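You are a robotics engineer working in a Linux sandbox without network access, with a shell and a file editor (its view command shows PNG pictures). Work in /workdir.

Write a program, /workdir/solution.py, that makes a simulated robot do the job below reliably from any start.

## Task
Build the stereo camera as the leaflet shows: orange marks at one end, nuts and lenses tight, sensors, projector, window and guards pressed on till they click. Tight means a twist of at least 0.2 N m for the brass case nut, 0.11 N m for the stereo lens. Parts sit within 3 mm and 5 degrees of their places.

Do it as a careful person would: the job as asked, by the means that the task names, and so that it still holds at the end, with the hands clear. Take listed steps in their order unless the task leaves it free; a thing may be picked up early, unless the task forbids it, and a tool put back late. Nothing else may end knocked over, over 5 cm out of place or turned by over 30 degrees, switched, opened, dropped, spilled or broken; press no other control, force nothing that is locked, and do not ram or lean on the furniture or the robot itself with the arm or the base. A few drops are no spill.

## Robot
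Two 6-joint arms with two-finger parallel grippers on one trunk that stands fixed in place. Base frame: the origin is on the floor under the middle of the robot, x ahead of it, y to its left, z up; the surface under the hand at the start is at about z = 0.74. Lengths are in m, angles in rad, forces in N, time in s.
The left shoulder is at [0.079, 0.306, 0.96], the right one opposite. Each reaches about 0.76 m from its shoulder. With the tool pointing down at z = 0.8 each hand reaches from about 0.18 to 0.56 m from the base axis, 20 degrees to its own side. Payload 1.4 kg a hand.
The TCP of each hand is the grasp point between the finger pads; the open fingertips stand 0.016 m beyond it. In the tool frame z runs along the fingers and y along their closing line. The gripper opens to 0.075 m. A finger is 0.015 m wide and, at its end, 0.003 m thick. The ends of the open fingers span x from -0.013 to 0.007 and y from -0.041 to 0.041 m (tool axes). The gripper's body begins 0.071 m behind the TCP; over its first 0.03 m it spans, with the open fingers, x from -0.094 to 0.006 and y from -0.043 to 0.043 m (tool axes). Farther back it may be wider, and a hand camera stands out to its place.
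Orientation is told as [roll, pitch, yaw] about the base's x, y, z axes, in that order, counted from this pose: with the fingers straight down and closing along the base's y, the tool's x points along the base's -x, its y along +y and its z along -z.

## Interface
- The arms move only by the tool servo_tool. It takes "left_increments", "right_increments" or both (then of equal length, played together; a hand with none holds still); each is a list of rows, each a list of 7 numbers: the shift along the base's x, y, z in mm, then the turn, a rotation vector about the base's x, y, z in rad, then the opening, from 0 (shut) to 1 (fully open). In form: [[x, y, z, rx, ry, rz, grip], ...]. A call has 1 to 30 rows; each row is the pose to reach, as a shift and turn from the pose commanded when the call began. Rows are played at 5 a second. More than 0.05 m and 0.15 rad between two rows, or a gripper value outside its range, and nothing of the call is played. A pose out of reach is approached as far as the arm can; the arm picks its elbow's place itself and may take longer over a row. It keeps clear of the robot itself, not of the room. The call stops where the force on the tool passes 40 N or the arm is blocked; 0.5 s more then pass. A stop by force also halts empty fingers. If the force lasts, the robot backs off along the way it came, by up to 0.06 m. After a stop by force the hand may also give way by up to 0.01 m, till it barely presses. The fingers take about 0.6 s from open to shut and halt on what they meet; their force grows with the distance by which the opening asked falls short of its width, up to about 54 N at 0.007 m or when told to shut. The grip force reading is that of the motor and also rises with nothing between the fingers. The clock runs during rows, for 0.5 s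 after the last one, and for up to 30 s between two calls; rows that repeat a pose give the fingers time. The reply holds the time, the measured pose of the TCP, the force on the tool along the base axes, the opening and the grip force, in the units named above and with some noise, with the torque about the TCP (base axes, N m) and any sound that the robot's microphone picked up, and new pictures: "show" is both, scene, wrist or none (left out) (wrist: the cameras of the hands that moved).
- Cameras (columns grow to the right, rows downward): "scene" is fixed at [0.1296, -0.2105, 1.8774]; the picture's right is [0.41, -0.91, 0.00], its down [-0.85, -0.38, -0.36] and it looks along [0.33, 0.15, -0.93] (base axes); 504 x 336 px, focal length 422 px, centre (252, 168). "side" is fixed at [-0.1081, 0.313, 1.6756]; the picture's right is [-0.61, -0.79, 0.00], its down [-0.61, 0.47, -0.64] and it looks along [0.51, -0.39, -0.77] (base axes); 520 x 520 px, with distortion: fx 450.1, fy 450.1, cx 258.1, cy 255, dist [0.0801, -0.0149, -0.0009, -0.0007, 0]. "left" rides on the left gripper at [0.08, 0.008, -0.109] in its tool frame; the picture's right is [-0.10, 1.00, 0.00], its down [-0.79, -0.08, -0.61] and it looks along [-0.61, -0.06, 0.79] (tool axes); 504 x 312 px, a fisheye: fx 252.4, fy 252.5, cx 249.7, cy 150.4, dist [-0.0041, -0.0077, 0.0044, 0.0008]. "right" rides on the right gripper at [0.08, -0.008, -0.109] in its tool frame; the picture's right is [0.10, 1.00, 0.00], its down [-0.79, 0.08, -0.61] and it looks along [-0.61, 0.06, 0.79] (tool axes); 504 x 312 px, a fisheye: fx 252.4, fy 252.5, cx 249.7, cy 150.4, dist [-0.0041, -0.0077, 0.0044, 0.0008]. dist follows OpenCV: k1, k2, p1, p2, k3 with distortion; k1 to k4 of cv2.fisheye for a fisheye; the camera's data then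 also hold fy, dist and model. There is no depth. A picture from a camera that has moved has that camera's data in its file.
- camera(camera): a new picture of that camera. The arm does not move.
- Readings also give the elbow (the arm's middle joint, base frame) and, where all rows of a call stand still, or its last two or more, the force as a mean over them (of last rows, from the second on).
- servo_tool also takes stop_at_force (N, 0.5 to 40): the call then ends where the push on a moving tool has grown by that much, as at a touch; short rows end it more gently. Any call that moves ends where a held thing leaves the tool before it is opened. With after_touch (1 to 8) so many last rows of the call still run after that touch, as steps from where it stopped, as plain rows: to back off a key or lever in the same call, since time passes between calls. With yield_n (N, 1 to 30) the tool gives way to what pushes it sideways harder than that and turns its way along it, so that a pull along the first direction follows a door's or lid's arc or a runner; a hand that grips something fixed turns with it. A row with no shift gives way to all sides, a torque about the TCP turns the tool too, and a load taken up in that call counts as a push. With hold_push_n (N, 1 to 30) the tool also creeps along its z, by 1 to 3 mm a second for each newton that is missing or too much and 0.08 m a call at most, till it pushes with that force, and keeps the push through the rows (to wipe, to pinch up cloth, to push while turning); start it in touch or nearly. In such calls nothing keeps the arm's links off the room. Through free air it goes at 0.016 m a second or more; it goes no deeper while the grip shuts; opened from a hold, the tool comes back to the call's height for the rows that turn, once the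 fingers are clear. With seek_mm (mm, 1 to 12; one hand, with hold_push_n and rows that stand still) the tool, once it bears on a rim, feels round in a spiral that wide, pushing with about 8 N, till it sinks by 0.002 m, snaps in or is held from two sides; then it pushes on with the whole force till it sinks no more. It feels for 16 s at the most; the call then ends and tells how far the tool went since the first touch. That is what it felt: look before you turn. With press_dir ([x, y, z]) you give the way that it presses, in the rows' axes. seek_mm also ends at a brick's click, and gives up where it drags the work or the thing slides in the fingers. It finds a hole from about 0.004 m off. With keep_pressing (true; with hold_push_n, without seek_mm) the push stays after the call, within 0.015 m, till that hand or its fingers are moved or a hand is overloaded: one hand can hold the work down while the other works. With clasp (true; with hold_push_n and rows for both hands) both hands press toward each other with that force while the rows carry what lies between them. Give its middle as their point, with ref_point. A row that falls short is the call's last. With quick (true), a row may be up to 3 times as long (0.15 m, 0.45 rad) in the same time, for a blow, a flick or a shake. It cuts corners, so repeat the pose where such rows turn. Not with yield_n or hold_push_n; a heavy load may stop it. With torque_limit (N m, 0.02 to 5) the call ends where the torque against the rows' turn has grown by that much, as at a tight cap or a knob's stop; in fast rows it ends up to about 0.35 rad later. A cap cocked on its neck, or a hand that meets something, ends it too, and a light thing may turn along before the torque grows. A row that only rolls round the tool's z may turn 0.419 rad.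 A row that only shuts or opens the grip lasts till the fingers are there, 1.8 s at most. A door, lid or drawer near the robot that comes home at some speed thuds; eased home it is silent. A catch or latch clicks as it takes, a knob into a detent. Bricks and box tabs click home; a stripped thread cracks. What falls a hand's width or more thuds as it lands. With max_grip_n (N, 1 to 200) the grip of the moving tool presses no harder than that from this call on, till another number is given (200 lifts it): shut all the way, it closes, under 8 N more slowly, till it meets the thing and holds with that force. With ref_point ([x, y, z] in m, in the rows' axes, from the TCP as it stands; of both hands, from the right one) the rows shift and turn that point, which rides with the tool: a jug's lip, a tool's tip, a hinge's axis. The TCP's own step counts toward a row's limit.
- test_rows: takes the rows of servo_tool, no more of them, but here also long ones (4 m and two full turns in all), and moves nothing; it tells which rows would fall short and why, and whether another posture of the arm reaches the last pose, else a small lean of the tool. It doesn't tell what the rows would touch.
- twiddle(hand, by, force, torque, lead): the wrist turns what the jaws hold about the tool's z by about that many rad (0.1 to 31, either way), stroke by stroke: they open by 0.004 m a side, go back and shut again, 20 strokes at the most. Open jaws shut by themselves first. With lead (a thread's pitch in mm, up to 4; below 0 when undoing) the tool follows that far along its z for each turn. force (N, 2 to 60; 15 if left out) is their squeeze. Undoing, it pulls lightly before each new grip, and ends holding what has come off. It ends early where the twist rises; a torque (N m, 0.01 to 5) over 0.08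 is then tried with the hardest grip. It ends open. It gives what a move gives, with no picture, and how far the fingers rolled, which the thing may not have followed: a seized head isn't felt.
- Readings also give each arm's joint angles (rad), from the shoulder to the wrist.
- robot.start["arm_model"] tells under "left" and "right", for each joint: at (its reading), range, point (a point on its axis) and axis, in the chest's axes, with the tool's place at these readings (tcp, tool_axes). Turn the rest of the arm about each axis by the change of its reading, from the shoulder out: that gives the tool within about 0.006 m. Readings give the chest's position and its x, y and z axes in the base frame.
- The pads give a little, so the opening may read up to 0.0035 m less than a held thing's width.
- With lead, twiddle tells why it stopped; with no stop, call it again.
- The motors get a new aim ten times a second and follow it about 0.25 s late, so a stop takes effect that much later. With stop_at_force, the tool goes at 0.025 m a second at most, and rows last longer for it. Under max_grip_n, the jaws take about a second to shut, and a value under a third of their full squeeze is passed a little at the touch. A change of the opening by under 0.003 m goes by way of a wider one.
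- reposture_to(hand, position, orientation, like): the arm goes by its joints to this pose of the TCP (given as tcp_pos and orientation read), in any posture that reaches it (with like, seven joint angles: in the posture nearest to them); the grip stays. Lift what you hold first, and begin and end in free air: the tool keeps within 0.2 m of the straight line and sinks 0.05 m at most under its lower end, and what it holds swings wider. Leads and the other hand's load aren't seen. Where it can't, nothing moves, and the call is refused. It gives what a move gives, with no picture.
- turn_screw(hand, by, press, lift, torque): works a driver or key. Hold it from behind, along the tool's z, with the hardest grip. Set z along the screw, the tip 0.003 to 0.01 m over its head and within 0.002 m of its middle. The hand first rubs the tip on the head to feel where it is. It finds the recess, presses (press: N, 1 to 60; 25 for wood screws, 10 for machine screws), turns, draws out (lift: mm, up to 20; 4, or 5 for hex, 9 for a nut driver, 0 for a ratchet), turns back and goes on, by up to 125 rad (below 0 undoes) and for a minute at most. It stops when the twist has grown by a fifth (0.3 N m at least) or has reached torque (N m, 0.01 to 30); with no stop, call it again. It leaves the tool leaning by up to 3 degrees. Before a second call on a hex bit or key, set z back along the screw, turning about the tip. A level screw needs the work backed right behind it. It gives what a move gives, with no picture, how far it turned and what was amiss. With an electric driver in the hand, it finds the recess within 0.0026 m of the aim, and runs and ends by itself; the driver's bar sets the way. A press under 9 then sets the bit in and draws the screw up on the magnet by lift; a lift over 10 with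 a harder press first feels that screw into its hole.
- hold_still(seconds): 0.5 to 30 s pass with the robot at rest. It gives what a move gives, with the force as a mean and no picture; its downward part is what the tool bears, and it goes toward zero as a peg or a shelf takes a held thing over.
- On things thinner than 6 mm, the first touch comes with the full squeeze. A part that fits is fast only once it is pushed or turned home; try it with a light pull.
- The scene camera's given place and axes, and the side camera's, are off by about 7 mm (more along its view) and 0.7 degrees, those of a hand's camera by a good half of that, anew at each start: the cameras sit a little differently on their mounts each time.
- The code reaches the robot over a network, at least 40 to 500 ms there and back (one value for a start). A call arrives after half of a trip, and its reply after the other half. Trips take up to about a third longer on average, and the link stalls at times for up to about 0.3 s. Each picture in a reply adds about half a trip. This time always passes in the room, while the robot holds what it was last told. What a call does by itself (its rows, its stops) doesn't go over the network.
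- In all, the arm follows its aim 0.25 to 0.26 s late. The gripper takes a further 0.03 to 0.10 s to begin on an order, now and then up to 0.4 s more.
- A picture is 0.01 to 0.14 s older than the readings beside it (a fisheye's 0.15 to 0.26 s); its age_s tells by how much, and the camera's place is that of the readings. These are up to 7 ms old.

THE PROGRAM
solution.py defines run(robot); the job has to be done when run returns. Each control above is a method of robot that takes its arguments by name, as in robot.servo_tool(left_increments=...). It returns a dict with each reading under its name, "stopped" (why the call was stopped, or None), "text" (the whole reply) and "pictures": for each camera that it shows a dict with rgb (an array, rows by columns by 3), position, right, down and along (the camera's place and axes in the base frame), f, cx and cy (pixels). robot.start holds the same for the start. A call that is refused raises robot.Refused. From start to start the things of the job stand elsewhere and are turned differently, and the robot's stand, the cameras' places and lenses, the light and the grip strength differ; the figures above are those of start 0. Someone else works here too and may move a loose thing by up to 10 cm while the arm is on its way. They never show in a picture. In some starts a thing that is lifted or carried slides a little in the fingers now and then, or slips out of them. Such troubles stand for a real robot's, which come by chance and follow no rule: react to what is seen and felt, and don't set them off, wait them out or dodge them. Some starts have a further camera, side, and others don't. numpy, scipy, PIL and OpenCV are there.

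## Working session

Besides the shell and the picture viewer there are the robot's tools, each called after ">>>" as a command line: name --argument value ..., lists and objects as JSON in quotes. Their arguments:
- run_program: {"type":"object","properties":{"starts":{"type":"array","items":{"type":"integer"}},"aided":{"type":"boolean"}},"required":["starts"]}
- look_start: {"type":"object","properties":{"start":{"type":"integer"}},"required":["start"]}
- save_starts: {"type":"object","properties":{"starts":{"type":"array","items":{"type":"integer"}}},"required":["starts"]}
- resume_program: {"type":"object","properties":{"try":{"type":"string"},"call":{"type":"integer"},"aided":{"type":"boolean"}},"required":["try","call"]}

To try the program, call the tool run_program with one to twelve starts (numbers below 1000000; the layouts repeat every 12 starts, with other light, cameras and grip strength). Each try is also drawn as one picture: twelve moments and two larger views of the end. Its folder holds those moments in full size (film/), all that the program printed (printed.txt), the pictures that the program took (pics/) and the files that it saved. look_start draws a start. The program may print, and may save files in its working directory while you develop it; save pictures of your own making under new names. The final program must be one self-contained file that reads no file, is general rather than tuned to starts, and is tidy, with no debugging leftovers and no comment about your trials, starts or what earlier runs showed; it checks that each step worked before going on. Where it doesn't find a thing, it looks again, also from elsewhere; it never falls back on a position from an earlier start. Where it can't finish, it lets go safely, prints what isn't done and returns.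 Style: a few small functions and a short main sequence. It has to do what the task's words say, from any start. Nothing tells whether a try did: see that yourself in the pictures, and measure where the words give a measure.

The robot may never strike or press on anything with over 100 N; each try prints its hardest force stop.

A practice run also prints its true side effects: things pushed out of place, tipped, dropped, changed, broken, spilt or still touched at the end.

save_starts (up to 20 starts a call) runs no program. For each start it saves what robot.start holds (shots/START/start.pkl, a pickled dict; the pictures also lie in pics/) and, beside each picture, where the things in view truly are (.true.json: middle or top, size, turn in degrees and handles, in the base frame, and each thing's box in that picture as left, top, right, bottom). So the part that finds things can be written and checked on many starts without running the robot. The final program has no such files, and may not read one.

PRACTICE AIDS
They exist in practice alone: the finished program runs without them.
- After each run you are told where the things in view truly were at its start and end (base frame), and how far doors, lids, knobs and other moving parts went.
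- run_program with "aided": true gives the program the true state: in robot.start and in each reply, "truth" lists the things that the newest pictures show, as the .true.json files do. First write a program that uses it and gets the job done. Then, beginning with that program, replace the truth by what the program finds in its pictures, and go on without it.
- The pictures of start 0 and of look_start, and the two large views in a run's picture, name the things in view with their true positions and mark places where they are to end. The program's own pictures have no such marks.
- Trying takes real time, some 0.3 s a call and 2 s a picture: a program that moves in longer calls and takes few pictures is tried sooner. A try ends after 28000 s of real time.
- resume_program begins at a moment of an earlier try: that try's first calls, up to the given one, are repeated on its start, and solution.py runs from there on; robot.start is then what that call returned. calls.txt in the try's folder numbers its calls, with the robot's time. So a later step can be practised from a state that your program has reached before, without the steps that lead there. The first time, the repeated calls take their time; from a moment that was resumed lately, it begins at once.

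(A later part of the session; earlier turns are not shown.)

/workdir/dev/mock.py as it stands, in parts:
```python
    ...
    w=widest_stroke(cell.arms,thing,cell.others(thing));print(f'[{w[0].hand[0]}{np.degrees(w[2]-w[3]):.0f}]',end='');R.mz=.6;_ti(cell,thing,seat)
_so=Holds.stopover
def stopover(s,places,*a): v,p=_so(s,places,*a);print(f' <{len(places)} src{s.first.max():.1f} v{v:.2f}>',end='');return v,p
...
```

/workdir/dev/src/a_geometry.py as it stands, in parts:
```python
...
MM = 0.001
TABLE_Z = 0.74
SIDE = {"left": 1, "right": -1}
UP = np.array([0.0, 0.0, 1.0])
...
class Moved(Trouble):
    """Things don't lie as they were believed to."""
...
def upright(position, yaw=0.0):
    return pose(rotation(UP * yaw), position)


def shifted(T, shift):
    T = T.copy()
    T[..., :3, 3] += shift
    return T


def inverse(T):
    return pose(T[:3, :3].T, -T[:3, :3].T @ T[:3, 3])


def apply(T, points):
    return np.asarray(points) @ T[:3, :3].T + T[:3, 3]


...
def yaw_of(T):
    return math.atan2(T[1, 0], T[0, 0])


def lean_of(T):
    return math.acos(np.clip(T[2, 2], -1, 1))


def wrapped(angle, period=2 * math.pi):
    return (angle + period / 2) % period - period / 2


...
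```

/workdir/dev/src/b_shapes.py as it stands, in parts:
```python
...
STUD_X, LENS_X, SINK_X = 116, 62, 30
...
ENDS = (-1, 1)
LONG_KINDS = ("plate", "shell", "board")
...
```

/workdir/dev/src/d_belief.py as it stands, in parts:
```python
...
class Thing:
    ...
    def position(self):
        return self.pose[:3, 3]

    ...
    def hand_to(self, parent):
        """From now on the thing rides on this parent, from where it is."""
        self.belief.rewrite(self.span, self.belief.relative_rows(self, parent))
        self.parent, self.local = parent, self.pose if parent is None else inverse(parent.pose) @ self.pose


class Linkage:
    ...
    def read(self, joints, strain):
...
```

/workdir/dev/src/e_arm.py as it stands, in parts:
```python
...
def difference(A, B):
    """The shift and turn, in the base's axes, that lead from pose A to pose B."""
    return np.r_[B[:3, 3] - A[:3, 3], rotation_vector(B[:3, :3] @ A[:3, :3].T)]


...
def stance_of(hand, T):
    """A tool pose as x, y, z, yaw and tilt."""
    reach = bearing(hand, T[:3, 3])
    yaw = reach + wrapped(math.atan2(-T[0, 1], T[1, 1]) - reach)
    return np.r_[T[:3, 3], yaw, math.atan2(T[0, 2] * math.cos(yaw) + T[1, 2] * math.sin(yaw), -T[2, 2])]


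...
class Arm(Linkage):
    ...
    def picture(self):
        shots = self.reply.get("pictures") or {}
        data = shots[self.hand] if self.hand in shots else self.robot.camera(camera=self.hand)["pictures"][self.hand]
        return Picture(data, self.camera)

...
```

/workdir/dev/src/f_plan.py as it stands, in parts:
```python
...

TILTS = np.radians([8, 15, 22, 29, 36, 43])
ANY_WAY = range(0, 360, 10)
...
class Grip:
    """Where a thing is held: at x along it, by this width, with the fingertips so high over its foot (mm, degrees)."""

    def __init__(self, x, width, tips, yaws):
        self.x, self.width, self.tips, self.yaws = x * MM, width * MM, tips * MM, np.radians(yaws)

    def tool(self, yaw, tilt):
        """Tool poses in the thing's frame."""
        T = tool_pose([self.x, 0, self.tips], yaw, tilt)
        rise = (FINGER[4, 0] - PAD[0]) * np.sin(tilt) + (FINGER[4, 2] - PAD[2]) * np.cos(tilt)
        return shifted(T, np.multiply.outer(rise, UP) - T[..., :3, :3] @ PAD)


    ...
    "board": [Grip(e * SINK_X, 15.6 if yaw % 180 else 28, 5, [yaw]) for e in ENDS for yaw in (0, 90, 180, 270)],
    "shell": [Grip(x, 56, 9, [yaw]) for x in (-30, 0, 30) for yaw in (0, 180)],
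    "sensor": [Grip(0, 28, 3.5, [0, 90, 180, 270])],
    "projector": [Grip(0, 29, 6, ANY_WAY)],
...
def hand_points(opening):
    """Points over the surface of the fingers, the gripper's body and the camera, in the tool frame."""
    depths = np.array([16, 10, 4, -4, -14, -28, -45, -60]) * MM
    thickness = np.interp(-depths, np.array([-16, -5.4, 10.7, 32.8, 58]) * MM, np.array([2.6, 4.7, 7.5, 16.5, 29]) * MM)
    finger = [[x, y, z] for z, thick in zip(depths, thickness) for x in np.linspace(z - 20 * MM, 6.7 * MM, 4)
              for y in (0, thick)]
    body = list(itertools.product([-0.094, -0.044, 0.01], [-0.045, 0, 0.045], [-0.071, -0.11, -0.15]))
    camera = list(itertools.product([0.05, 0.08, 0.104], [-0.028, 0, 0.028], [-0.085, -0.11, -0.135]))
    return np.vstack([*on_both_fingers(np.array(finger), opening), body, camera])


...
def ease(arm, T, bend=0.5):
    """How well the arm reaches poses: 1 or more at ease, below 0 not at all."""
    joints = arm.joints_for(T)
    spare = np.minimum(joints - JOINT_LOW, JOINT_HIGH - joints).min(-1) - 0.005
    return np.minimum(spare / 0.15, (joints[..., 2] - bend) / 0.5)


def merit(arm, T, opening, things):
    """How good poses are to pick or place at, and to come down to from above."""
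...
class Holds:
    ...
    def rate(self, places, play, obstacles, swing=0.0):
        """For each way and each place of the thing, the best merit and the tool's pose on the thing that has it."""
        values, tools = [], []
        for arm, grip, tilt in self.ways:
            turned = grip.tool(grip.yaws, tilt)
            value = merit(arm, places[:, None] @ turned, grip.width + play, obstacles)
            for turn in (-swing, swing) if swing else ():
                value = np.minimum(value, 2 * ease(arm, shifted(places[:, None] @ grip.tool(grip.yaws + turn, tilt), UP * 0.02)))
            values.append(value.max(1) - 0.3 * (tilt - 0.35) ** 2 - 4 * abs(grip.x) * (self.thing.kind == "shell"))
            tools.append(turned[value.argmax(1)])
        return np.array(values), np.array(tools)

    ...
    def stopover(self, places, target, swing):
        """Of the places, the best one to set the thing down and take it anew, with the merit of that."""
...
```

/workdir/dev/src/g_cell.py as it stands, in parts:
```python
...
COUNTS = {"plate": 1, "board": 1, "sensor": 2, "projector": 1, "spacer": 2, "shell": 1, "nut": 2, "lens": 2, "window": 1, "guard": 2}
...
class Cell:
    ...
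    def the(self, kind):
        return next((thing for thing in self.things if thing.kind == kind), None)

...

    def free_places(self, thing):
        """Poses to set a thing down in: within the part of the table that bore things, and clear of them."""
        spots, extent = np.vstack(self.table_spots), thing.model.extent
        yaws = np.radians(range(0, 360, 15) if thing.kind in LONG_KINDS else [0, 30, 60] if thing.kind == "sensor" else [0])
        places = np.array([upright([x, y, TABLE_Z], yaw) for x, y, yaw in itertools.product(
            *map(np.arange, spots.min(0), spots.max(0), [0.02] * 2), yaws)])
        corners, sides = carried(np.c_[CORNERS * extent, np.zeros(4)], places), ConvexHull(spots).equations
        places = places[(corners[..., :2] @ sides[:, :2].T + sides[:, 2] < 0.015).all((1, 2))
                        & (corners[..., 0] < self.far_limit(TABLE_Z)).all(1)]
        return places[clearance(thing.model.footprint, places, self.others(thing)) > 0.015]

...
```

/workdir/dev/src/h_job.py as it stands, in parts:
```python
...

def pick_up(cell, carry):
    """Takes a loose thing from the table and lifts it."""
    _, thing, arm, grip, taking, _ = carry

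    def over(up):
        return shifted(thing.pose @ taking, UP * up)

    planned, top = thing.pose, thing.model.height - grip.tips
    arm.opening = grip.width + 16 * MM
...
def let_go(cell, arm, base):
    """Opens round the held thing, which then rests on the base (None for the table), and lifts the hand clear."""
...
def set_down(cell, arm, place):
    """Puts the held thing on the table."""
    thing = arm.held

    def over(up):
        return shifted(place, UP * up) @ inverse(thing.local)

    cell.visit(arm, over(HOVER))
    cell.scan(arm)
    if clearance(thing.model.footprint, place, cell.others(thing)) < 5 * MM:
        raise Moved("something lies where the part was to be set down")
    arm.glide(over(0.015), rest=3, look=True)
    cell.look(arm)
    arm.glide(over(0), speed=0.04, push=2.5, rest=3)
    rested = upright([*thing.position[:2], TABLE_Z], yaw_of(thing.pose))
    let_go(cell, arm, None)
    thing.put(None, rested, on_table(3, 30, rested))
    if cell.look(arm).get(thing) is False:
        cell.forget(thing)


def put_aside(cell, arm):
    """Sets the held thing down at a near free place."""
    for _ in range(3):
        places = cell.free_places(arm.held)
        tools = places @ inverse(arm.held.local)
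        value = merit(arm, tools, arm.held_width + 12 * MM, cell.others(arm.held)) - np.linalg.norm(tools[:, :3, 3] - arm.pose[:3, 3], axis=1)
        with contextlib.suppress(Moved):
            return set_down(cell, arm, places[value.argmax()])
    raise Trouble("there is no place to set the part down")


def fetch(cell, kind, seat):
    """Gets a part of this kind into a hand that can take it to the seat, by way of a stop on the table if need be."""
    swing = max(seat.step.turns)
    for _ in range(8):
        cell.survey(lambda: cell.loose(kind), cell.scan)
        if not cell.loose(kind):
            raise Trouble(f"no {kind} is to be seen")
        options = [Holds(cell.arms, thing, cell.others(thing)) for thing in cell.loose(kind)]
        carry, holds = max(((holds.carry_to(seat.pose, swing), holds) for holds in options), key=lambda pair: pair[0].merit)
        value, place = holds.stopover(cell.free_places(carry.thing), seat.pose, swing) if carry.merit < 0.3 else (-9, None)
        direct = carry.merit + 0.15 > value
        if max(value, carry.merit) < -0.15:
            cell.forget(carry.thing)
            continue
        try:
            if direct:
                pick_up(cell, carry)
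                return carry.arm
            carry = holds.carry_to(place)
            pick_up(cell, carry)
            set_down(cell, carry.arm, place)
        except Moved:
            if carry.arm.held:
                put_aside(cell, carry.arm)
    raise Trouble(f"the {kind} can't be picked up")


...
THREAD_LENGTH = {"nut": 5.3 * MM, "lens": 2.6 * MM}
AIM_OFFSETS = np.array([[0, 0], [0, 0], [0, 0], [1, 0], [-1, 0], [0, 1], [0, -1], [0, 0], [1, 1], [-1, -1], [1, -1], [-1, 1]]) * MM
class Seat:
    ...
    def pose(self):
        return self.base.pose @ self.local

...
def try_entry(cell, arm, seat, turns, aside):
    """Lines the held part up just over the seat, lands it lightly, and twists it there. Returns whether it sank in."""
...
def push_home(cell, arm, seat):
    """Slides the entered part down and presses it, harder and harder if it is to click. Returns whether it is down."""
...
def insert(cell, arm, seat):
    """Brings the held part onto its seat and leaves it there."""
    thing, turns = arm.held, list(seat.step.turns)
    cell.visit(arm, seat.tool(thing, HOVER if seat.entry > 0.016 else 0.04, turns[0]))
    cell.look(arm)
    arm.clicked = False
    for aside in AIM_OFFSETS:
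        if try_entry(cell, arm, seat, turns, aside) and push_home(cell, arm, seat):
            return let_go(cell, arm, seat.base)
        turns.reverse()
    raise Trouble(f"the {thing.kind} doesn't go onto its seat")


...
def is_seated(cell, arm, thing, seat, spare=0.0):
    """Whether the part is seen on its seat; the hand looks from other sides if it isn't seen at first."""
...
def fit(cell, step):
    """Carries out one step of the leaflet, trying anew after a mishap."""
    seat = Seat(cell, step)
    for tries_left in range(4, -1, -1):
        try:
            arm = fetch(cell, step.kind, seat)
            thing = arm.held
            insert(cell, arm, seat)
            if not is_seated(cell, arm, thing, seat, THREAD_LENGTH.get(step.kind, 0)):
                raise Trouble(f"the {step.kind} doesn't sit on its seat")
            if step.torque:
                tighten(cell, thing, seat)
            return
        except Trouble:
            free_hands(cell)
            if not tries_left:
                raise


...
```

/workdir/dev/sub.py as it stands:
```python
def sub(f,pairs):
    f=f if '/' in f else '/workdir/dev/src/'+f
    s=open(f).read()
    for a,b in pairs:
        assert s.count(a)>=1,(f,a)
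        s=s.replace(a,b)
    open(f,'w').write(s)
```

View /workdir/runs/013_start1/film.png

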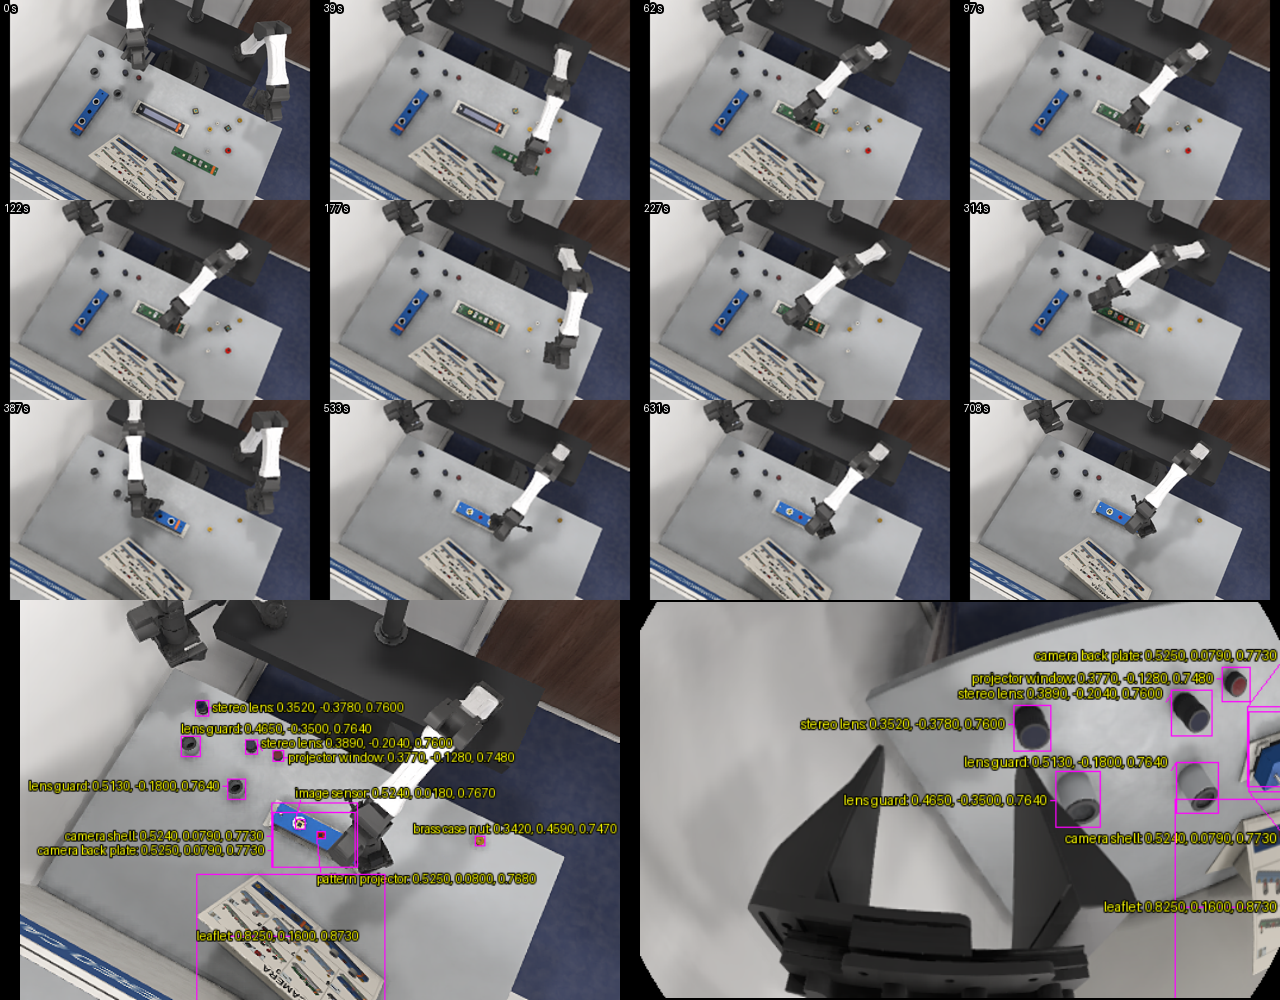

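```bash
cd /workdir; python - <<'E'
import cv2,numpy as np
ims=[]
for f,(x,y) in (('09_533s',(400,250)),('10_631s',(400,240)),('06_227s',(330,230)),('07_314s',(280,190))):
    im=cv2.imread(f'runs/013_start1/film/{f}.png')[y-60:y+60,x-70:x+70]
    ims.append(cv2.resize((255*(im/255)**.6).astype(np.uint8),None,fx=4.5,fy=4.5,interpolation=cv2.INTER_CUBIC))
cv2.imwrite('view/a.png',np.vstack([np.hstack(ims[:2]),np.hstack(ims[2:])]))
E
```

```text
(no output)
```

View /workdir/view/a.png

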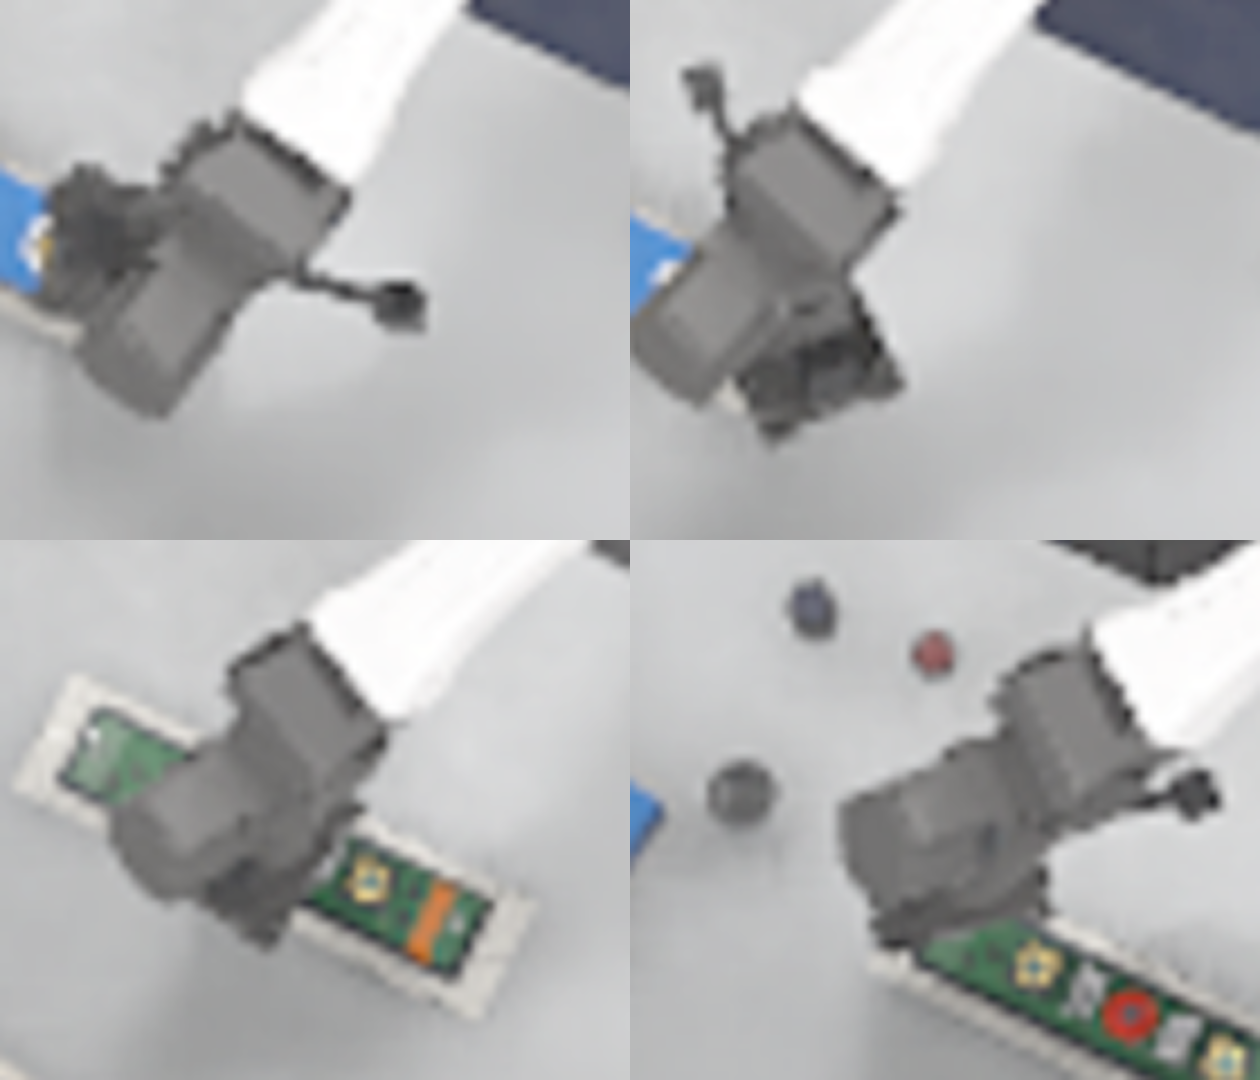

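```bash
cd /workdir; python - <<'E'
exec(open('dev/sub.py').read())
sub('f_plan.py',[
("TILTS = np.radians([8, 15, 22, 29, 36, 43])","TILTS = np.radians([8, 15, 22, 29, 36, 43, 49])"),
('''    """Where a thing is held: at x along it, by this width, with the fingertips so high over its foot (mm, degrees)."""

    def __init__(self, x, width, tips, yaws):
        self.x, self.width, self.tips, self.yaws = x * MM, width * MM, tips * MM, np.radians(yaws)
''','''    """Where a thing is held: at x along it, by this width, with the fingertips so high over its foot (mm, degrees)."""

    def __init__(self, x, width, tips, yaws, drawback=0.0):
        self.x, self.width, self.tips, self.yaws, self.drawback = x * MM, width * MM, tips * MM, np.radians(yaws), drawback
'''),
('''    "shell": [Grip(x, 56, 9, [yaw]) for x in (-30, 0, 30) for yaw in (0, 180)],
''','''    "shell": [*[Grip(x, 56, 9, [yaw], 0.12 * bool(x)) for x in (-30, 0, 30) for yaw in (0, 180)],
              *[Grip(e * LENS_X, 34.8, 31.5, [yaw], 0.3) for e in ENDS for yaw in (70, 90, 110, 250, 270, 290)]],
'''),
("- 4 * abs(grip.x) * (self.thing.kind == \"shell\"))","- grip.drawback)"),
('''    camera = list(itertools.product([0.05, 0.08, 0.104], [-0.028, 0, 0.028], [-0.085, -0.11, -0.135]))
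''','''    camera = [[x, y, z] for x, z in ((0.04, -0.12), (0.068, -0.116), (0.09, -0.099), (0.107, -0.121)) for y in (-0.022, 0, 0.022)]
'''),
])
E
(python dev/mock.py 0 3 5 7 > /tmp/m1 2>&1 & python dev/mock.py 9 10 11 1 > /tmp/m2 2>&1; wait); cat /tmp/m1 /tmp/m2
```

```text
0 15 boa:l0.8 sen:r0.8 sen:r0.6 pro:r0.8 spa:l0.9 spa:r0.9 <48 src0.7 v0.67> she:r0.7>(0.45,0.09,180) she:r0.8 nut:l0.8[l165] nut:l0.5[r165] len:r0.9[r165] len:r0.9[r165] win:r0.7 gua:r0.9 gua:r0.9
    clock 912 calls 409 pics 235 cpu 7 worst (np.float64(0.0022), 'window', 'push_home')
3 15 <312 src1.0 v0.85> boa:l1.0>(0.45,0.20,165) boa:l0.9 sen:l0.8 sen:r0.8 pro:l0.8 spa:l0.9 spa:r0.9 <506 src0.7 v0.68> she:r0.7>(0.35,-0.24,90) she:r0.9 nut:l0.8[l165] nut:l0.8[r165] len:r0.9[l165] len:r0.9[r165] win:l0.7 gua:r0.9 gua:r0.9
    clock 959 calls 427 pics 242 cpu 10 worst (np.float64(0.0002), 'projector', 'let_go')
5 15 <48 src1.0 v0.03> boa:l1.0>(0.40,0.06,75) <48 src1.0 v0.86> boa:l0.9>(0.40,0.06,-105) boa:l0.9 sen:l0.8 sen:l0.8 pro:l0.5 spa:l0.9 spa:r0.9 <40 src0.7 v0.19> she:r0.2>(0.40,0.06,-105) she:l0.8 nut:l0.8[l165] nut:l0.8[r165] len:r0.9[l165] len:r0.9[r150] win:l0.7 gua:r0.9 gua:r0.9
    clock 983 calls 439 pics 249 cpu 10 worst (np.float64(-0.0011), 'projector', 'let_go')
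7 15 <80 src0.1 v0.08> boa:l0.1 sen:l0.8 sen:l0.7 <332 src1.0 v-0.17> TROUBLE no projector is to be seen TROUBLE no projector is to be seen TROUBLE no projector is to be seen TROUBLE no projector is to be seen TROUBLE no projector is to be seenStopped, as no projector is to be seen. Not fitted: projector, spacer, spacer, shell, nut, nut, lens, lens, window, guard, guard.

    clock 738 calls 228 pics 169 cpu 7 worst (np.float64(0.0026), 'sensor', 'let_go')
9 15 boa:l0.8 sen:r0.8 sen:r0.8 pro:r0.7 spa:r0.9 spa:l0.5 she:r0.6 nut:l0.8[l165] nut:r0.8[r165] len:r0.9[r165] len:r0.9[r165] win:r0.7 gua:r0.9 gua:r0.9
    clock 873 calls 395 pics 228 cpu 5 worst (np.float64(-0.0013), 'projector', 'try_entry')
10 15 <270 src1.0 v0.86> boa:l1.0>(0.34,-0.04,60) boa:r0.9 sen:l0.8 sen:l0.7 pro:l0.7 spa:r0.9 spa:r0.9 she:r0.6 nut:l0.8[l165] nut:l0.8[r165] len:r0.9[r165] len:r0.9[r165] win:r0.7 gua:r0.9 gua:r0.9
    clock 918 calls 411 pics 235 cpu 7 worst (np.float64(-0.001), 'projector', 'let_go')
11 15 <60 src0.9 v0.86> boa:l0.9>(0.51,0.33,-135) boa:l0.9 sen:l0.8 sen:l0.8 pro:l0.5 spa:l0.9 spa:l0.9 <206 src0.7 v0.58> she:r0.6>(0.43,0.25,90) she:l0.8 nut:l0.8[l165] nut:l0.8[r165] len:r0.9[l165] len:r0.9[r150] win:r0.7 gua:r0.9 gua:r0.9
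    clock 936 calls 423 pics 242 cpu 9 worst (np.float64(-0.0011), 'projector', 'let_go')
1 15 boa:l0.9 sen:l0.8 sen:l0.8 pro:l0.8 spa:l0.9 spa:l0.9 she:r0.8 nut:l0.8[l165] nut:l0.8[r150] len:l0.9[l165] len:r0.9[l140] win:l0.7 gua:l0.8 gua:r0.9
    clock 886 calls 398 pics 228 cpu 5 worst (np.float64(0.0005), 'projector', 'let_go')
```

```bash
cd /workdir; python - <<'E'
exec(open('dev/sub.py').read())
sub('f_plan.py',[
('''            for turn in (-swing, swing) if swing else ():
                value = np.minimum(value, 2 * ease(arm, shifted(places[:, None] @ grip.tool(grip.yaws + turn, tilt), UP * 0.02)))
''','''            for turn in swing * np.array([-1, -0.5, 0.5, 1]) if swing else ():
                there = merit(arm, places[:, None] @ grip.tool(grip.yaws + turn, tilt), grip.width, obstacles)
                value = np.minimum(value, np.maximum(there + 0.3, np.minimum(value / 3, 0.3) if abs(turn) > 0.5 else -9))
'''),
])
sub('h_job.py',[
('''    thing, turns = arm.held, list(seat.step.turns)
''','''    thing = arm.held
    turns = [turn for turn in seat.step.turns if abs(turn) < 0.3 or ease(arm, seat.tool(thing, seat.entry + 0.008, turn), 0.4) > 0]
'''),
('''    for aside in AIM_OFFSETS:
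        if try_entry(cell, arm, seat, turns, aside) and push_home(cell, arm, seat):
            return let_go(cell, arm, seat.base)
        turns.reverse()
''','''    for count, aside in enumerate(AIM_OFFSETS):
        if try_entry(cell, arm, seat, turns, aside) and push_home(cell, arm, seat):
            return let_go(cell, arm, seat.base)
        if count and len(turns) < len(seat.step.turns):
            let_go(cell, arm, None)
            raise Moved(f"the {thing.kind} has to be taken anew to be turned farther")
        turns.reverse()
'''),
('''        places = cell.free_places(arm.held)
''','''        places = cell.free_places(arm.held, range(0, 360, 15))
'''),
('''holds.stopover(cell.free_places(carry.thing), seat.pose, swing)''','''holds.stopover(cell.free_places(carry.thing, STOP_YAWS.get(kind, [0])), seat.pose, swing)'''),
('''def pick_up(cell, carry):''','''STOP_YAWS = {"board": range(0, 360, 15), "shell": range(0, 360, 15), "sensor": [0, 30, 60]}


def pick_up(cell, carry):'''),
('''            if not is_seated(cell, arm, thing, seat, THREAD_LENGTH.get(step.kind, 0)):
''','''            if not is_seated(cell, arm, thing, seat, THREAD_LENGTH.get(step.kind, 0)):
                thing.hand_to(None)
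'''),
])
sub('g_cell.py',[
("def free_places(self, thing):","def free_places(self, thing, yaws):"),
('''        yaws = np.radians(range(0, 360, 15) if thing.kind in LONG_KINDS else [0, 30, 60] if thing.kind == "sensor" else [0])
''',''),
("[0.02] * 2), yaws)])","[0.02] * 2), np.radians(yaws))])"),
])
E
cat > dev/dbg.py <<'E'


# ======== development only
import pickle, time, sys, traceback
np.set_printoptions(precision=1, suppress=True, linewidth=200)
LOG = open('log.txt', 'w', buffering=1)
def say(*a): print(f"#{len(REC.log) - 1} {REC.clock:.0f}s", *a, file=LOG)
def tell(*a, **k): say(*a); BRIEF.append(' '.join(map(str, a)))
BRIEF = []
class Rec:
    def __init__(s, robot):
        s.r = robot; s.log = [('start', {}, {**robot.start, 'pictures': {c: {a: b for a, b in p.items() if a != 'rgb'} for c, p in (robot.start.get('pictures') or {}).items()}}, {})]
        s.start = robot.start; s.Refused = robot.Refused; s.cell = None; s.truth = robot.start.get('truth'); s.clock = 0; s.truth_at = 0; s.plate_true = None
    def __getattr__(s, n):
        f = getattr(s.r, n)
        def g(**k):
            t0 = time.time(); o = f(**k); s.log.append((n, k, {**o, 'pictures': {c: {a: b for a, b in p.items() if a != 'rgb'} for c, p in (o.get('pictures') or {}).items()}}, dict(wall=(t0, time.time()), cpu=time.process_time())))
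            s.clock = o.get('clock', s.clock)
            if o.get('pictures') and 'truth' in o:
                s.truth = o['truth']; s.truth_at = len(s.log) - 1
                for t in s.truth:
                    if t['name'].endswith('plate'): s.plate_true = truthT(t); s.plate_true[2, 3] = TABLE_Z
            keys = ('clock', 'left', 'right', 'chest', 'stops so far')
            extra = [l for l in o.get('text', '').split('\n') if l.strip() and (not l.startswith(keys) or 'reach' in l)]
            if o.get('stopped') or extra: say('   !!', o.get('stopped'), ' | '.join(extra)[:300])
            if o.get('stopped') or o.get('heard') and 'snap' not in o['heard']: BRIEF.append(f"#{len(s.log)-1}!{str(o.get('stopped'))[:30]}/{o.get('heard')}")
            return o
        return g
    def note(s, **k): s.log[-1][3].update(k)
    def save(s): pickle.dump(s.log, open('log.pkl', 'wb'))
def truthT(t): return upright([*t['centre'][:2], t['foot_top_z'][0]], math.radians(t['yaw']))
def truth_of(thing):
    c = [t for t in REC.truth or [] if t['name'].split()[-1] == thing.kind]
    if not c: return None
    t = min(c, key=lambda t: np.linalg.norm(np.array(t['centre']) - thing.position))
    return t if np.linalg.norm(np.array(t['centre']) - thing.position) < .08 else None
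def tr(thing):
    t = truth_of(thing); p = REC.plate_true
    if t is None or p is None: return 'T?' if REC.truth else ''
    l = apply(inverse(p), np.array([*t['centre'][:2], t['foot_top_z'][0]])) * 1000
    return f"T[{l[0]:.0f} {l[1]:.0f} {l[2]:.0f} y{math.degrees(wrapped(math.radians(t['yaw']) - yaw_of(p))):.0f} t{t['tilt']}]"
def bel(thing):
    p = REC.cell.the('plate'); l = inverse(p.pose) @ thing.pose if p else thing.pose
    return f"{thing.kind} B[{l[0,3]*1000:.1f} {l[1,3]*1000:.1f} {l[2,3]*1000:.1f} y{math.degrees(yaw_of(l)):.1f} t{math.degrees(lean_of(l)):.1f}]{tr(thing)}"
def state(arm):
    o = arm.reply; h = arm.hand; d = difference(arm.reading, arm.command)[:3] * 1000; s = stance_of(h, arm.pose)
    return f"{h[0]}({s[0]:.3f} {s[1]:.3f} {s[2]:.3f} y{math.degrees(s[3]):.0f} t{math.degrees(s[4]):.0f}) lag{d.round(1)} F{np.array(o[h+'_wrist_force'])} Mz{o[h+'_wrist_torque'][2]:.2f} w{o[h+'_gripper_width']*1000:.1f}"
def wrap(owner, name):
    def deco(f):
        old = owner[name] if isinstance(owner, dict) else getattr(owner, name)
        def g(*a, **k): return f(old, *a, **k)
        owner.__setitem__(name, g) if isinstance(owner, dict) else setattr(owner, name, g)
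    return deco
G = globals(); MATCHES = []
@wrap(Match, '__init__')
def _(old, m, *a): old(m, *a); MATCHES[:] = [m]
@wrap(G, 'recognise')
def _(old, picture, thing, things):
    r = old(picture, thing, things); m = MATCHES[0]
    if r is not None:
        REC.log[-1][3].setdefault('matches', []).append(dict(kind=thing.kind, hand=picture.camera.parent.hand, T=m.T, expected=m.expected, score=m.score, count=m.count, ok=r, pixels=getattr(m, 'pixels', np.zeros((0, 2))).astype(np.float32), agrees=getattr(m, 'agrees', np.zeros(0, bool)), held=thing.parent is picture.camera.parent, mount=picture.camera.local))
    return r
@wrap(Cell, '__init__')
def _(old, cell, robot): REC.cell = cell; old(cell, robot)
@wrap(Cell, 'look')
def _(old, cell, arm, *a):
    found = old(cell, arm, *a); ms = REC.log[-1][3].get('matches', [])
    REC.note(hand=arm.hand, pose=arm.pose.copy(), camera=arm.camera.pose.copy(), things=[(t.kind, t.pose.copy(), getattr(t.parent, 'kind', getattr(t.parent, 'hand', None))) for t in cell.things], where=sys._getframe(2).f_code.co_name)
    say('  look', sys._getframe(2).f_code.co_name, state(arm), bel(arm.held or FOCUS[0]) if arm.held or FOCUS[0] in cell.things else '', ' '.join(f"{m['kind'][:3]}{'*' * m['held']}{'' if m['ok'] else '!'}{m['score']*100:.0f}/{m['count']}" for m in ms))
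    return found
FOCUS = [None]
@wrap(Cell, 'admit')
def _(old, cell, kind, match): t = old(cell, kind, match); say('admit', bel(t), t.position[:2].round(3).tolist()); return t
@wrap(Cell, 'forget')
def _(old, cell, thing):
    if thing in cell.things: say('forget', bel(thing), sys._getframe(2).f_code.co_name)
    old(cell, thing)
@wrap(Cell, 'get_bearings')
def _(old, cell):
    old(cell); n = collections.Counter(t.kind for t in cell.things)
    tell(f'found@{REC.clock:.0f}s', {k: n[k] for k in COUNTS if n[k] != COUNTS[k]} or 'all')
@wrap(Arm, 'calibrate_camera')
def _(old, arm): old(arm); say('calibrate', arm.hand, arm.calibrated, round(MATCHES[0].score, 2))
@wrap(G, 'pick_up')
def _(old, cell, c):
    FOCUS[0] = c.thing; say('PICK', bel(c.thing), c.arm.hand, f'merit {c.merit:.2f} grip x{c.grip.x*1000:.0f}'); old(cell, c); say('picked', state(c.arm), bel(c.thing)); BRIEF.append(c.thing.kind[:3] + ':' + c.arm.hand[0])
@wrap(G, 'set_down')
def _(old, cell, arm, place): say('SET DOWN', place[:2, 3].round(3).tolist(), round(math.degrees(yaw_of(place)))); BRIEF.append('>'); old(cell, arm, place)
@wrap(G, 'try_entry')
def _(old, cell, arm, seat, *a): r = old(cell, arm, seat, *a); say('entry', r, a[-1] * 1000); BRIEF[-1] += '+' if r else '-'; return r
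@wrap(G, 'push_home')
def _(old, cell, arm, seat): r = old(cell, arm, seat); say('home', r, 'click' * arm.clicked); BRIEF[-1] += 'c' if arm.clicked else 'h' if r else 'x'; return r
@wrap(G, 'is_seated')
def _(old, cell, arm, thing, *a): r = old(cell, arm, thing, *a); say('SEATED', r, bel(thing)); BRIEF[-1] += '' if r else '?'; return r
@wrap(G, 'tighten')
def _(old, cell, thing, seat): n = len(REC.log); old(cell, thing, seat); mz = [e[2].get(h + '_wrist_torque', [0, 0, 0])[2] for e in REC.log[n:] for h in SIDE if h + '_increments' in e[1]]; say('TIGHT', bel(thing), mz); BRIEF[-1] += f'T{max(mz):.2f}'
@wrap(Trouble, '__init__')
def _(old, e, *a): old(e, *a); tell(f'<#{len(REC.log)-1} {a[0]}>')
@wrap(G, 'run')
def _(old, robot):
    global REC
    REC = Rec(robot); t0 = time.time()
    try: old(REC)
    except BaseException: traceback.print_exc(file=LOG); raise
    finally: REC.save(); print(' '.join(BRIEF)[:1500], f'| {REC.clock:.0f}s, wall {time.time()-t0:.0f}, cpu {time.process_time():.0f}')
E
sed -i 's/^_so=Holds.stopover/_so=Holds.stopover/' dev/mock.py
(python dev/mock.py 7 4 5  > /tmp/m1 2>&1 & python dev/mock.py 9 10 11 > /tmp/m2 2>&1; wait); cat /tmp/m1 /tmp/m2; dev/mk.sh
```

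```text
7 15 <80 src0.1 v0.08> boa:l0.1 sen:l0.8 sen:l0.7 <332 src1.0 v0.22> pro:l0.2 spa:l0.9 spa:r0.9 she:r0.6 nut:l0.8[l150] nut:l0.8[r140] len:l0.9[l140] len:r0.9[r120] win:l0.7 gua:r0.8 gua:r0.9
    clock 868 calls 394 pics 225 cpu 9 worst (np.float64(-0.0005), 'projector', 'let_go')
4 15 <178 src0.9 v0.82> boa:l0.9>(0.41,0.19,45) boa:l0.8 sen:l0.8 sen:l0.8 pro:l0.3 spa:l0.9 spa:l0.9 she:r0.6 nut:l0.8[l165] nut:l0.8[r165] len:l0.9[l165] len:r0.9[r150] win:l0.7 gua:r0.9 gua:r0.9
    clock 920 calls 412 pics 235 cpu 8 worst (np.float64(-0.001), 'projector', 'let_go')
5 15 <48 src1.0 v0.03> boa:l1.0>(0.40,0.06,75) <48 src1.0 v0.86> boa:l0.9>(0.40,0.06,-105) boa:l0.9 sen:l0.8 sen:l0.8 pro:l0.3 spa:l0.9 spa:r0.9 <40 src0.7 v0.19> she:r0.2>(0.40,0.06,-105) she:l0.8 nut:l0.8[l165] nut:l0.8[r165] len:r0.9[l165] len:r0.9[r150] win:l0.7 gua:r0.9 gua:r0.9
    clock 982 calls 439 pics 249 cpu 12 worst (np.float64(-0.001), 'projector', 'let_go')
9 15 boa:l0.8 sen:r0.8 sen:r0.8 pro:l0.3 spa:r0.9 spa:l0.5 she:r0.6 nut:l0.8[r165] nut:r0.8[r165] len:r0.9[r165] len:r0.9[r165] win:r0.7 gua:r0.9 gua:r0.9
    clock 883 calls 398 pics 228 cpu 8 worst (np.float64(-0.001), 'projector', 'let_go')
10 15 <270 src1.0 v0.86> boa:l1.0>(0.34,-0.04,60) boa:r0.9 sen:l0.8 sen:l0.7 pro:l0.3 spa:r0.9 spa:r0.9 she:r0.6 nut:l0.8[l165] nut:l0.8[r165] len:r0.9[r165] len:r0.9[r165] win:r0.7 gua:r0.9 gua:r0.9
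    clock 918 calls 411 pics 235 cpu 10 worst (np.float64(-0.001), 'projector', 'let_go')
11 15 <60 src0.9 v0.86> boa:l0.9>(0.51,0.33,-135) boa:l0.9 sen:l0.8 sen:l0.8 pro:l0.3 spa:l0.9 spa:l0.9 <206 src0.7 v0.58> she:r0.6>(0.43,0.25,90) she:l0.8 nut:l0.8[l165] nut:l0.8[r165] len:r0.9[l165] len:r0.9[r150] win:r0.7 gua:r0.9 gua:r0.9
    clock 937 calls 423 pics 242 cpu 11 worst (np.float64(-0.001), 'projector', 'let_go')
```

>>> run_program --starts '[48,49,50,55]' --aided true

```text
start 48: the program ran to its end; ended at 120 s after 33 calls; force stops 0; side effects: none; picture: runs/017_start48/film.png
truly, at the start (base frame, m): main circuit board middle [0.634, 0.242, 0.749], turned -1.0 degrees; white spacer middle [0.34, -0.154, 0.75], turned 134.0 degrees; white spacer middle [0.417, 0.153, 0.75], turned -113.0 degrees; camera shell middle [0.618, -0.437, 0.759], turned 75.0 degrees; image sensor middle [0.411, 0.037, 0.748], turned 41.0 degrees; image sensor middle [0.554, 0.083, 0.748], turned -38.0 degrees; pattern projector middle [0.341, 0.195, 0.75], turned 105.0 degrees; projector window middle [0.402, -0.128, 0.748], turned 25.0 degrees; brass case nut middle [0.341, 0.033, 0.747], turned 69.0 degrees; stereo lens middle [0.367, -0.316, 0.76], turned -112.0 degrees; lens guard middle [0.475, -0.303, 0.764], turned 128.0 degrees; brass case nut middle [0.463, 0.311, 0.747], turned -45.0 degrees; stereo lens middle [0.341, -0.409, 0.76], turned -41.0 degrees; lens guard middle [0.461, -0.445, 0.764], turned 92.0 degrees; camera back plate middle [0.475, -0.12, 0.773], turned -90.0 degrees
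truly, at the end (base frame, m): main circuit board middle [0.634, 0.242, 0.749], turned -1.0 degrees; white spacer middle [0.34, -0.154, 0.75], turned 134.0 degrees; white spacer middle [0.417, 0.153, 0.75], turned -113.0 degrees; camera shell middle [0.618, -0.437, 0.759], turned 75.0 degrees; image sensor middle [0.411, 0.037, 0.748], turned 41.0 degrees; image sensor middle [0.554, 0.083, 0.748], turned -38.0 degrees; pattern projector middle [0.341, 0.195, 0.75], turned 105.0 degrees; projector window middle [0.402, -0.128, 0.748], turned 25.0 degrees; brass case nut middle [0.341, 0.033, 0.747], turned 69.0 degrees; stereo lens middle [0.367, -0.316, 0.76], turned -112.0 degrees; lens guard middle [0.475, -0.303, 0.764], turned 128.0 degrees; brass case nut middle [0.463, 0.311, 0.747], turned -45.0 degrees; stereo lens middle [0.341, -0.409, 0.76], turned -41.0 degrees; lens guard middle [0.461, -0.445, 0.764], turned 92.0 degrees; camera back plate middle [0.475, -0.12, 0.773], turned -90.0 degrees
Stopped, as the left arm doesn't get where it should. Not fitted: board, sensor, sensor, projector, spacer, spacer, shell, nut, nut, lens, lens, window, guard, guard.
<#30 the left arm doesn't get where it should> | 120s, wall 96, cpu 27

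start 49: the program ran to its end; ended at 1441 s after 544 calls; force stops 0; side effects: none; picture: runs/017_start49/film.png
truly, at the start (base frame, m): main circuit board middle [0.639, 0.336, 0.749], turned -90.0 degrees; white spacer middle [0.412, 0.359, 0.75], turned -33.0 degrees; white spacer middle [0.566, 0.374, 0.75], turned 35.0 degrees; camera shell middle [0.665, -0.266, 0.759], turned 174.0 degrees; image sensor middle [0.403, 0.229, 0.748], turned -143.0 degrees; image sensor middle [0.409, 0.42, 0.748], turned -122.0 degrees; pattern projector middle [0.515, 0.467, 0.75], turned -67.0 degrees; projector window middle [0.377, -0.128, 0.748], turned -16.0 degrees; brass case nut middle [0.458, 0.337, 0.747], turned -83.0 degrees; stereo lens middle [0.389, -0.204, 0.76], turned 120.0 degrees; lens guard middle [0.513, -0.18, 0.764], turned 81.0 degrees; brass case nut middle [0.342, 0.459, 0.747], turned -96.0 degrees; stereo lens middle [0.352, -0.378, 0.76], turned 114.0 degrees; lens guard middle [0.465, -0.35, 0.764], turned -87.0 degrees
truly, at the end (base frame, m): main circuit board middle [0.525, 0.081, 0.766], turned -90.0 degrees; white spacer middle [0.525, -0.035, 0.769], turned -84.0 degrees; white spacer middle [0.524, 0.197, 0.769], turned 28.0 degrees; camera shell middle [0.525, 0.081, 0.773], turned -90.0 degrees; image sensor middle [0.525, 0.019, 0.767], turned -88.0 degrees; image sensor middle [0.525, 0.143, 0.767], turned 178.0 degrees; pattern projector middle [0.525, 0.081, 0.768], turned -180.0 degrees; projector window middle [0.377, -0.128, 0.748], turned -16.0 degrees; brass case nut middle [0.525, 0.196, 0.791], turned -151.0 degrees; stereo lens middle [0.389, -0.204, 0.76], turned 120.0 degrees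; lens guard middle [0.513, -0.18, 0.764], turned 81.0 degrees; brass case nut middle [0.525, -0.036, 0.791], turned 113.0 degrees; stereo lens middle [0.352, -0.378, 0.76], turned 114.0 degrees; lens guard middle [0.465, -0.35, 0.764], turned -87.0 degrees
Stopped, as no nut is to be seen. Not fitted: nut, lens, lens, window, guard, guard.
found@71s all boa:l--+h sen:l-+c sen:l+c pro:l+c spa:l+h spa:l+h she:r+h nut:l+hT0.52 nut:l+h #390!stopped in row 10 (right hand)/None #398!stopped in row 5 (right hand):/None #403!stopped in row 7 (right hand):/None #408!stopped in row 12 (right hand)/None #415!stopped in row 4 (right hand):/None <#421 the fingers didn't close on the nut> <#453 no nut is to be seen> <#483 no nut is to be seen> <#513 no nut is to be seen> <#543 no nut is to be seen> | 1441s, wall 1365, cpu 144

start 50: the program ran to its end; ended at 65 s after 21 calls; force stops 0; side effects: none; picture: runs/017_start50/film.png
truly, at the start (base frame, m): main circuit board middle [0.53, 0.014, 0.749], turned -88.0 degrees; white spacer middle [0.492, -0.148, 0.75], turned 49.0 degrees; white spacer middle [0.323, -0.032, 0.75], turned 9.0 degrees; camera shell middle [0.516, -0.408, 0.759], turned 63.0 degrees; image sensor middle [0.299, 0.037, 0.748], turned -78.0 degrees; image sensor middle [0.366, 0.131, 0.748], turned -13.0 degrees; pattern projector middle [0.37, 0.278, 0.75], turned 87.0 degrees; projector window middle [0.356, -0.359, 0.748], turned -89.0 degrees; brass case nut middle [0.217, 0.027, 0.747], turned 3.0 degrees; stereo lens middle [0.264, -0.452, 0.76], turned 134.0 degrees; lens guard middle [0.369, -0.433, 0.764], turned -58.0 degrees; brass case nut middle [0.219, 0.089, 0.747], turned 2.0 degrees; stereo lens middle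 [0.292, -0.548, 0.76], turned 68.0 degrees; lens guard middle [0.359, -0.539, 0.764], turned 82.0 degrees; camera back plate middle [0.425, -0.12, 0.773], turned -90.0 degrees
truly, at the end (base frame, m): main circuit board middle [0.53, 0.014, 0.749], turned -88.0 degrees; white spacer middle [0.492, -0.148, 0.75], turned 49.0 degrees; white spacer middle [0.323, -0.032, 0.75], turned 9.0 degrees; camera shell middle [0.516, -0.408, 0.759], turned 63.0 degrees; image sensor middle [0.299, 0.037, 0.748], turned -78.0 degrees; image sensor middle [0.366, 0.131, 0.748], turned -13.0 degrees; pattern projector middle [0.37, 0.278, 0.75], turned 87.0 degrees; projector window middle [0.356, -0.359, 0.748], turned -89.0 degrees; brass case nut middle [0.217, 0.027, 0.747], turned 3.0 degrees; stereo lens middle [0.264, -0.452, 0.76], turned 134.0 degrees; lens guard middle [0.369, -0.433, 0.764], turned -58.0 degrees; brass case nut middle [0.219, 0.089, 0.747], turned 2.0 degrees; stereo lens middle [0.292, -0.548, 0.76], turned 68.0 degrees; lens guard middle [0.359, -0.539, 0.764], turned 82.0 degrees; camera back plate middle [0.425, -0.12, 0.773], turned -90.0 degrees
Stopped, as the left arm doesn't get where it should. Not fitted: board, sensor, sensor, projector, spacer, spacer, shell, nut, nut, lens, lens, window, guard, guard.
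<#18 the left arm doesn't get where it should> | 65s, wall 46, cpu 7

start 55: the program ran to its end; ended at 67 s after 21 calls; force stops 0; side effects: none; picture: runs/017_start55/film.png
truly, at the start (base frame, m): main circuit board middle [0.691, 0.04, 0.749], turned -104.0 degrees; white spacer middle [0.385, 0.367, 0.75], turned -57.0 degrees; white spacer middle [0.425, 0.143, 0.75], turned 144.0 degrees; camera shell middle [0.712, -0.324, 0.759], turned -82.0 degrees; image sensor middle [0.544, 0.205, 0.748], turned -127.0 degrees; image sensor middle [0.554, 0.34, 0.748], turned -131.0 degrees; pattern projector middle [0.504, 0.286, 0.75], turned 74.0 degrees; projector window middle [0.379, -0.06, 0.748], turned -11.0 degrees; brass case nut middle [0.413, 0.308, 0.747], turned -98.0 degrees; stereo lens middle [0.491, -0.204, 0.76], turned -171.0 degrees; lens guard middle [0.593, -0.261, 0.764], turned 129.0 degrees; brass case nut middle [0.535, 0.482, 0.747], turned 10.0 degrees; stereo lens middle [0.418, -0.227, 0.76], turned -24.0 degrees; lens guard middle [0.473, -0.321, 0.764], turned -97.0 degrees
truly, at the end (base frame, m): main circuit board middle [0.691, 0.04, 0.749], turned -104.0 degrees; white spacer middle [0.385, 0.367, 0.75], turned -57.0 degrees; white spacer middle [0.425, 0.143, 0.75], turned 144.0 degrees; camera shell middle [0.712, -0.324, 0.759], turned -82.0 degrees; image sensor middle [0.544, 0.205, 0.748], turned -127.0 degrees; image sensor middle [0.554, 0.34, 0.748], turned -131.0 degrees; pattern projector middle [0.504, 0.286, 0.75], turned 74.0 degrees; projector window middle [0.379, -0.06, 0.748], turned -11.0 degrees; brass case nut middle [0.413, 0.308, 0.747], turned -98.0 degrees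; stereo lens middle [0.491, -0.204, 0.76], turned -171.0 degrees; lens guard middle [0.593, -0.261, 0.764], turned 129.0 degrees; brass case nut middle [0.535, 0.482, 0.747], turned 10.0 degrees; stereo lens middle [0.418, -0.227, 0.76], turned -24.0 degrees; lens guard middle [0.473, -0.321, 0.764], turned -97.0 degrees
Stopped, as the left arm doesn't get where it should. Not fitted: board, sensor, sensor, projector, spacer, spacer, shell, nut, nut, lens, lens, window, guard, guard.
<#18 the left arm doesn't get where it should> | 67s, wall 48, cpu 9
```

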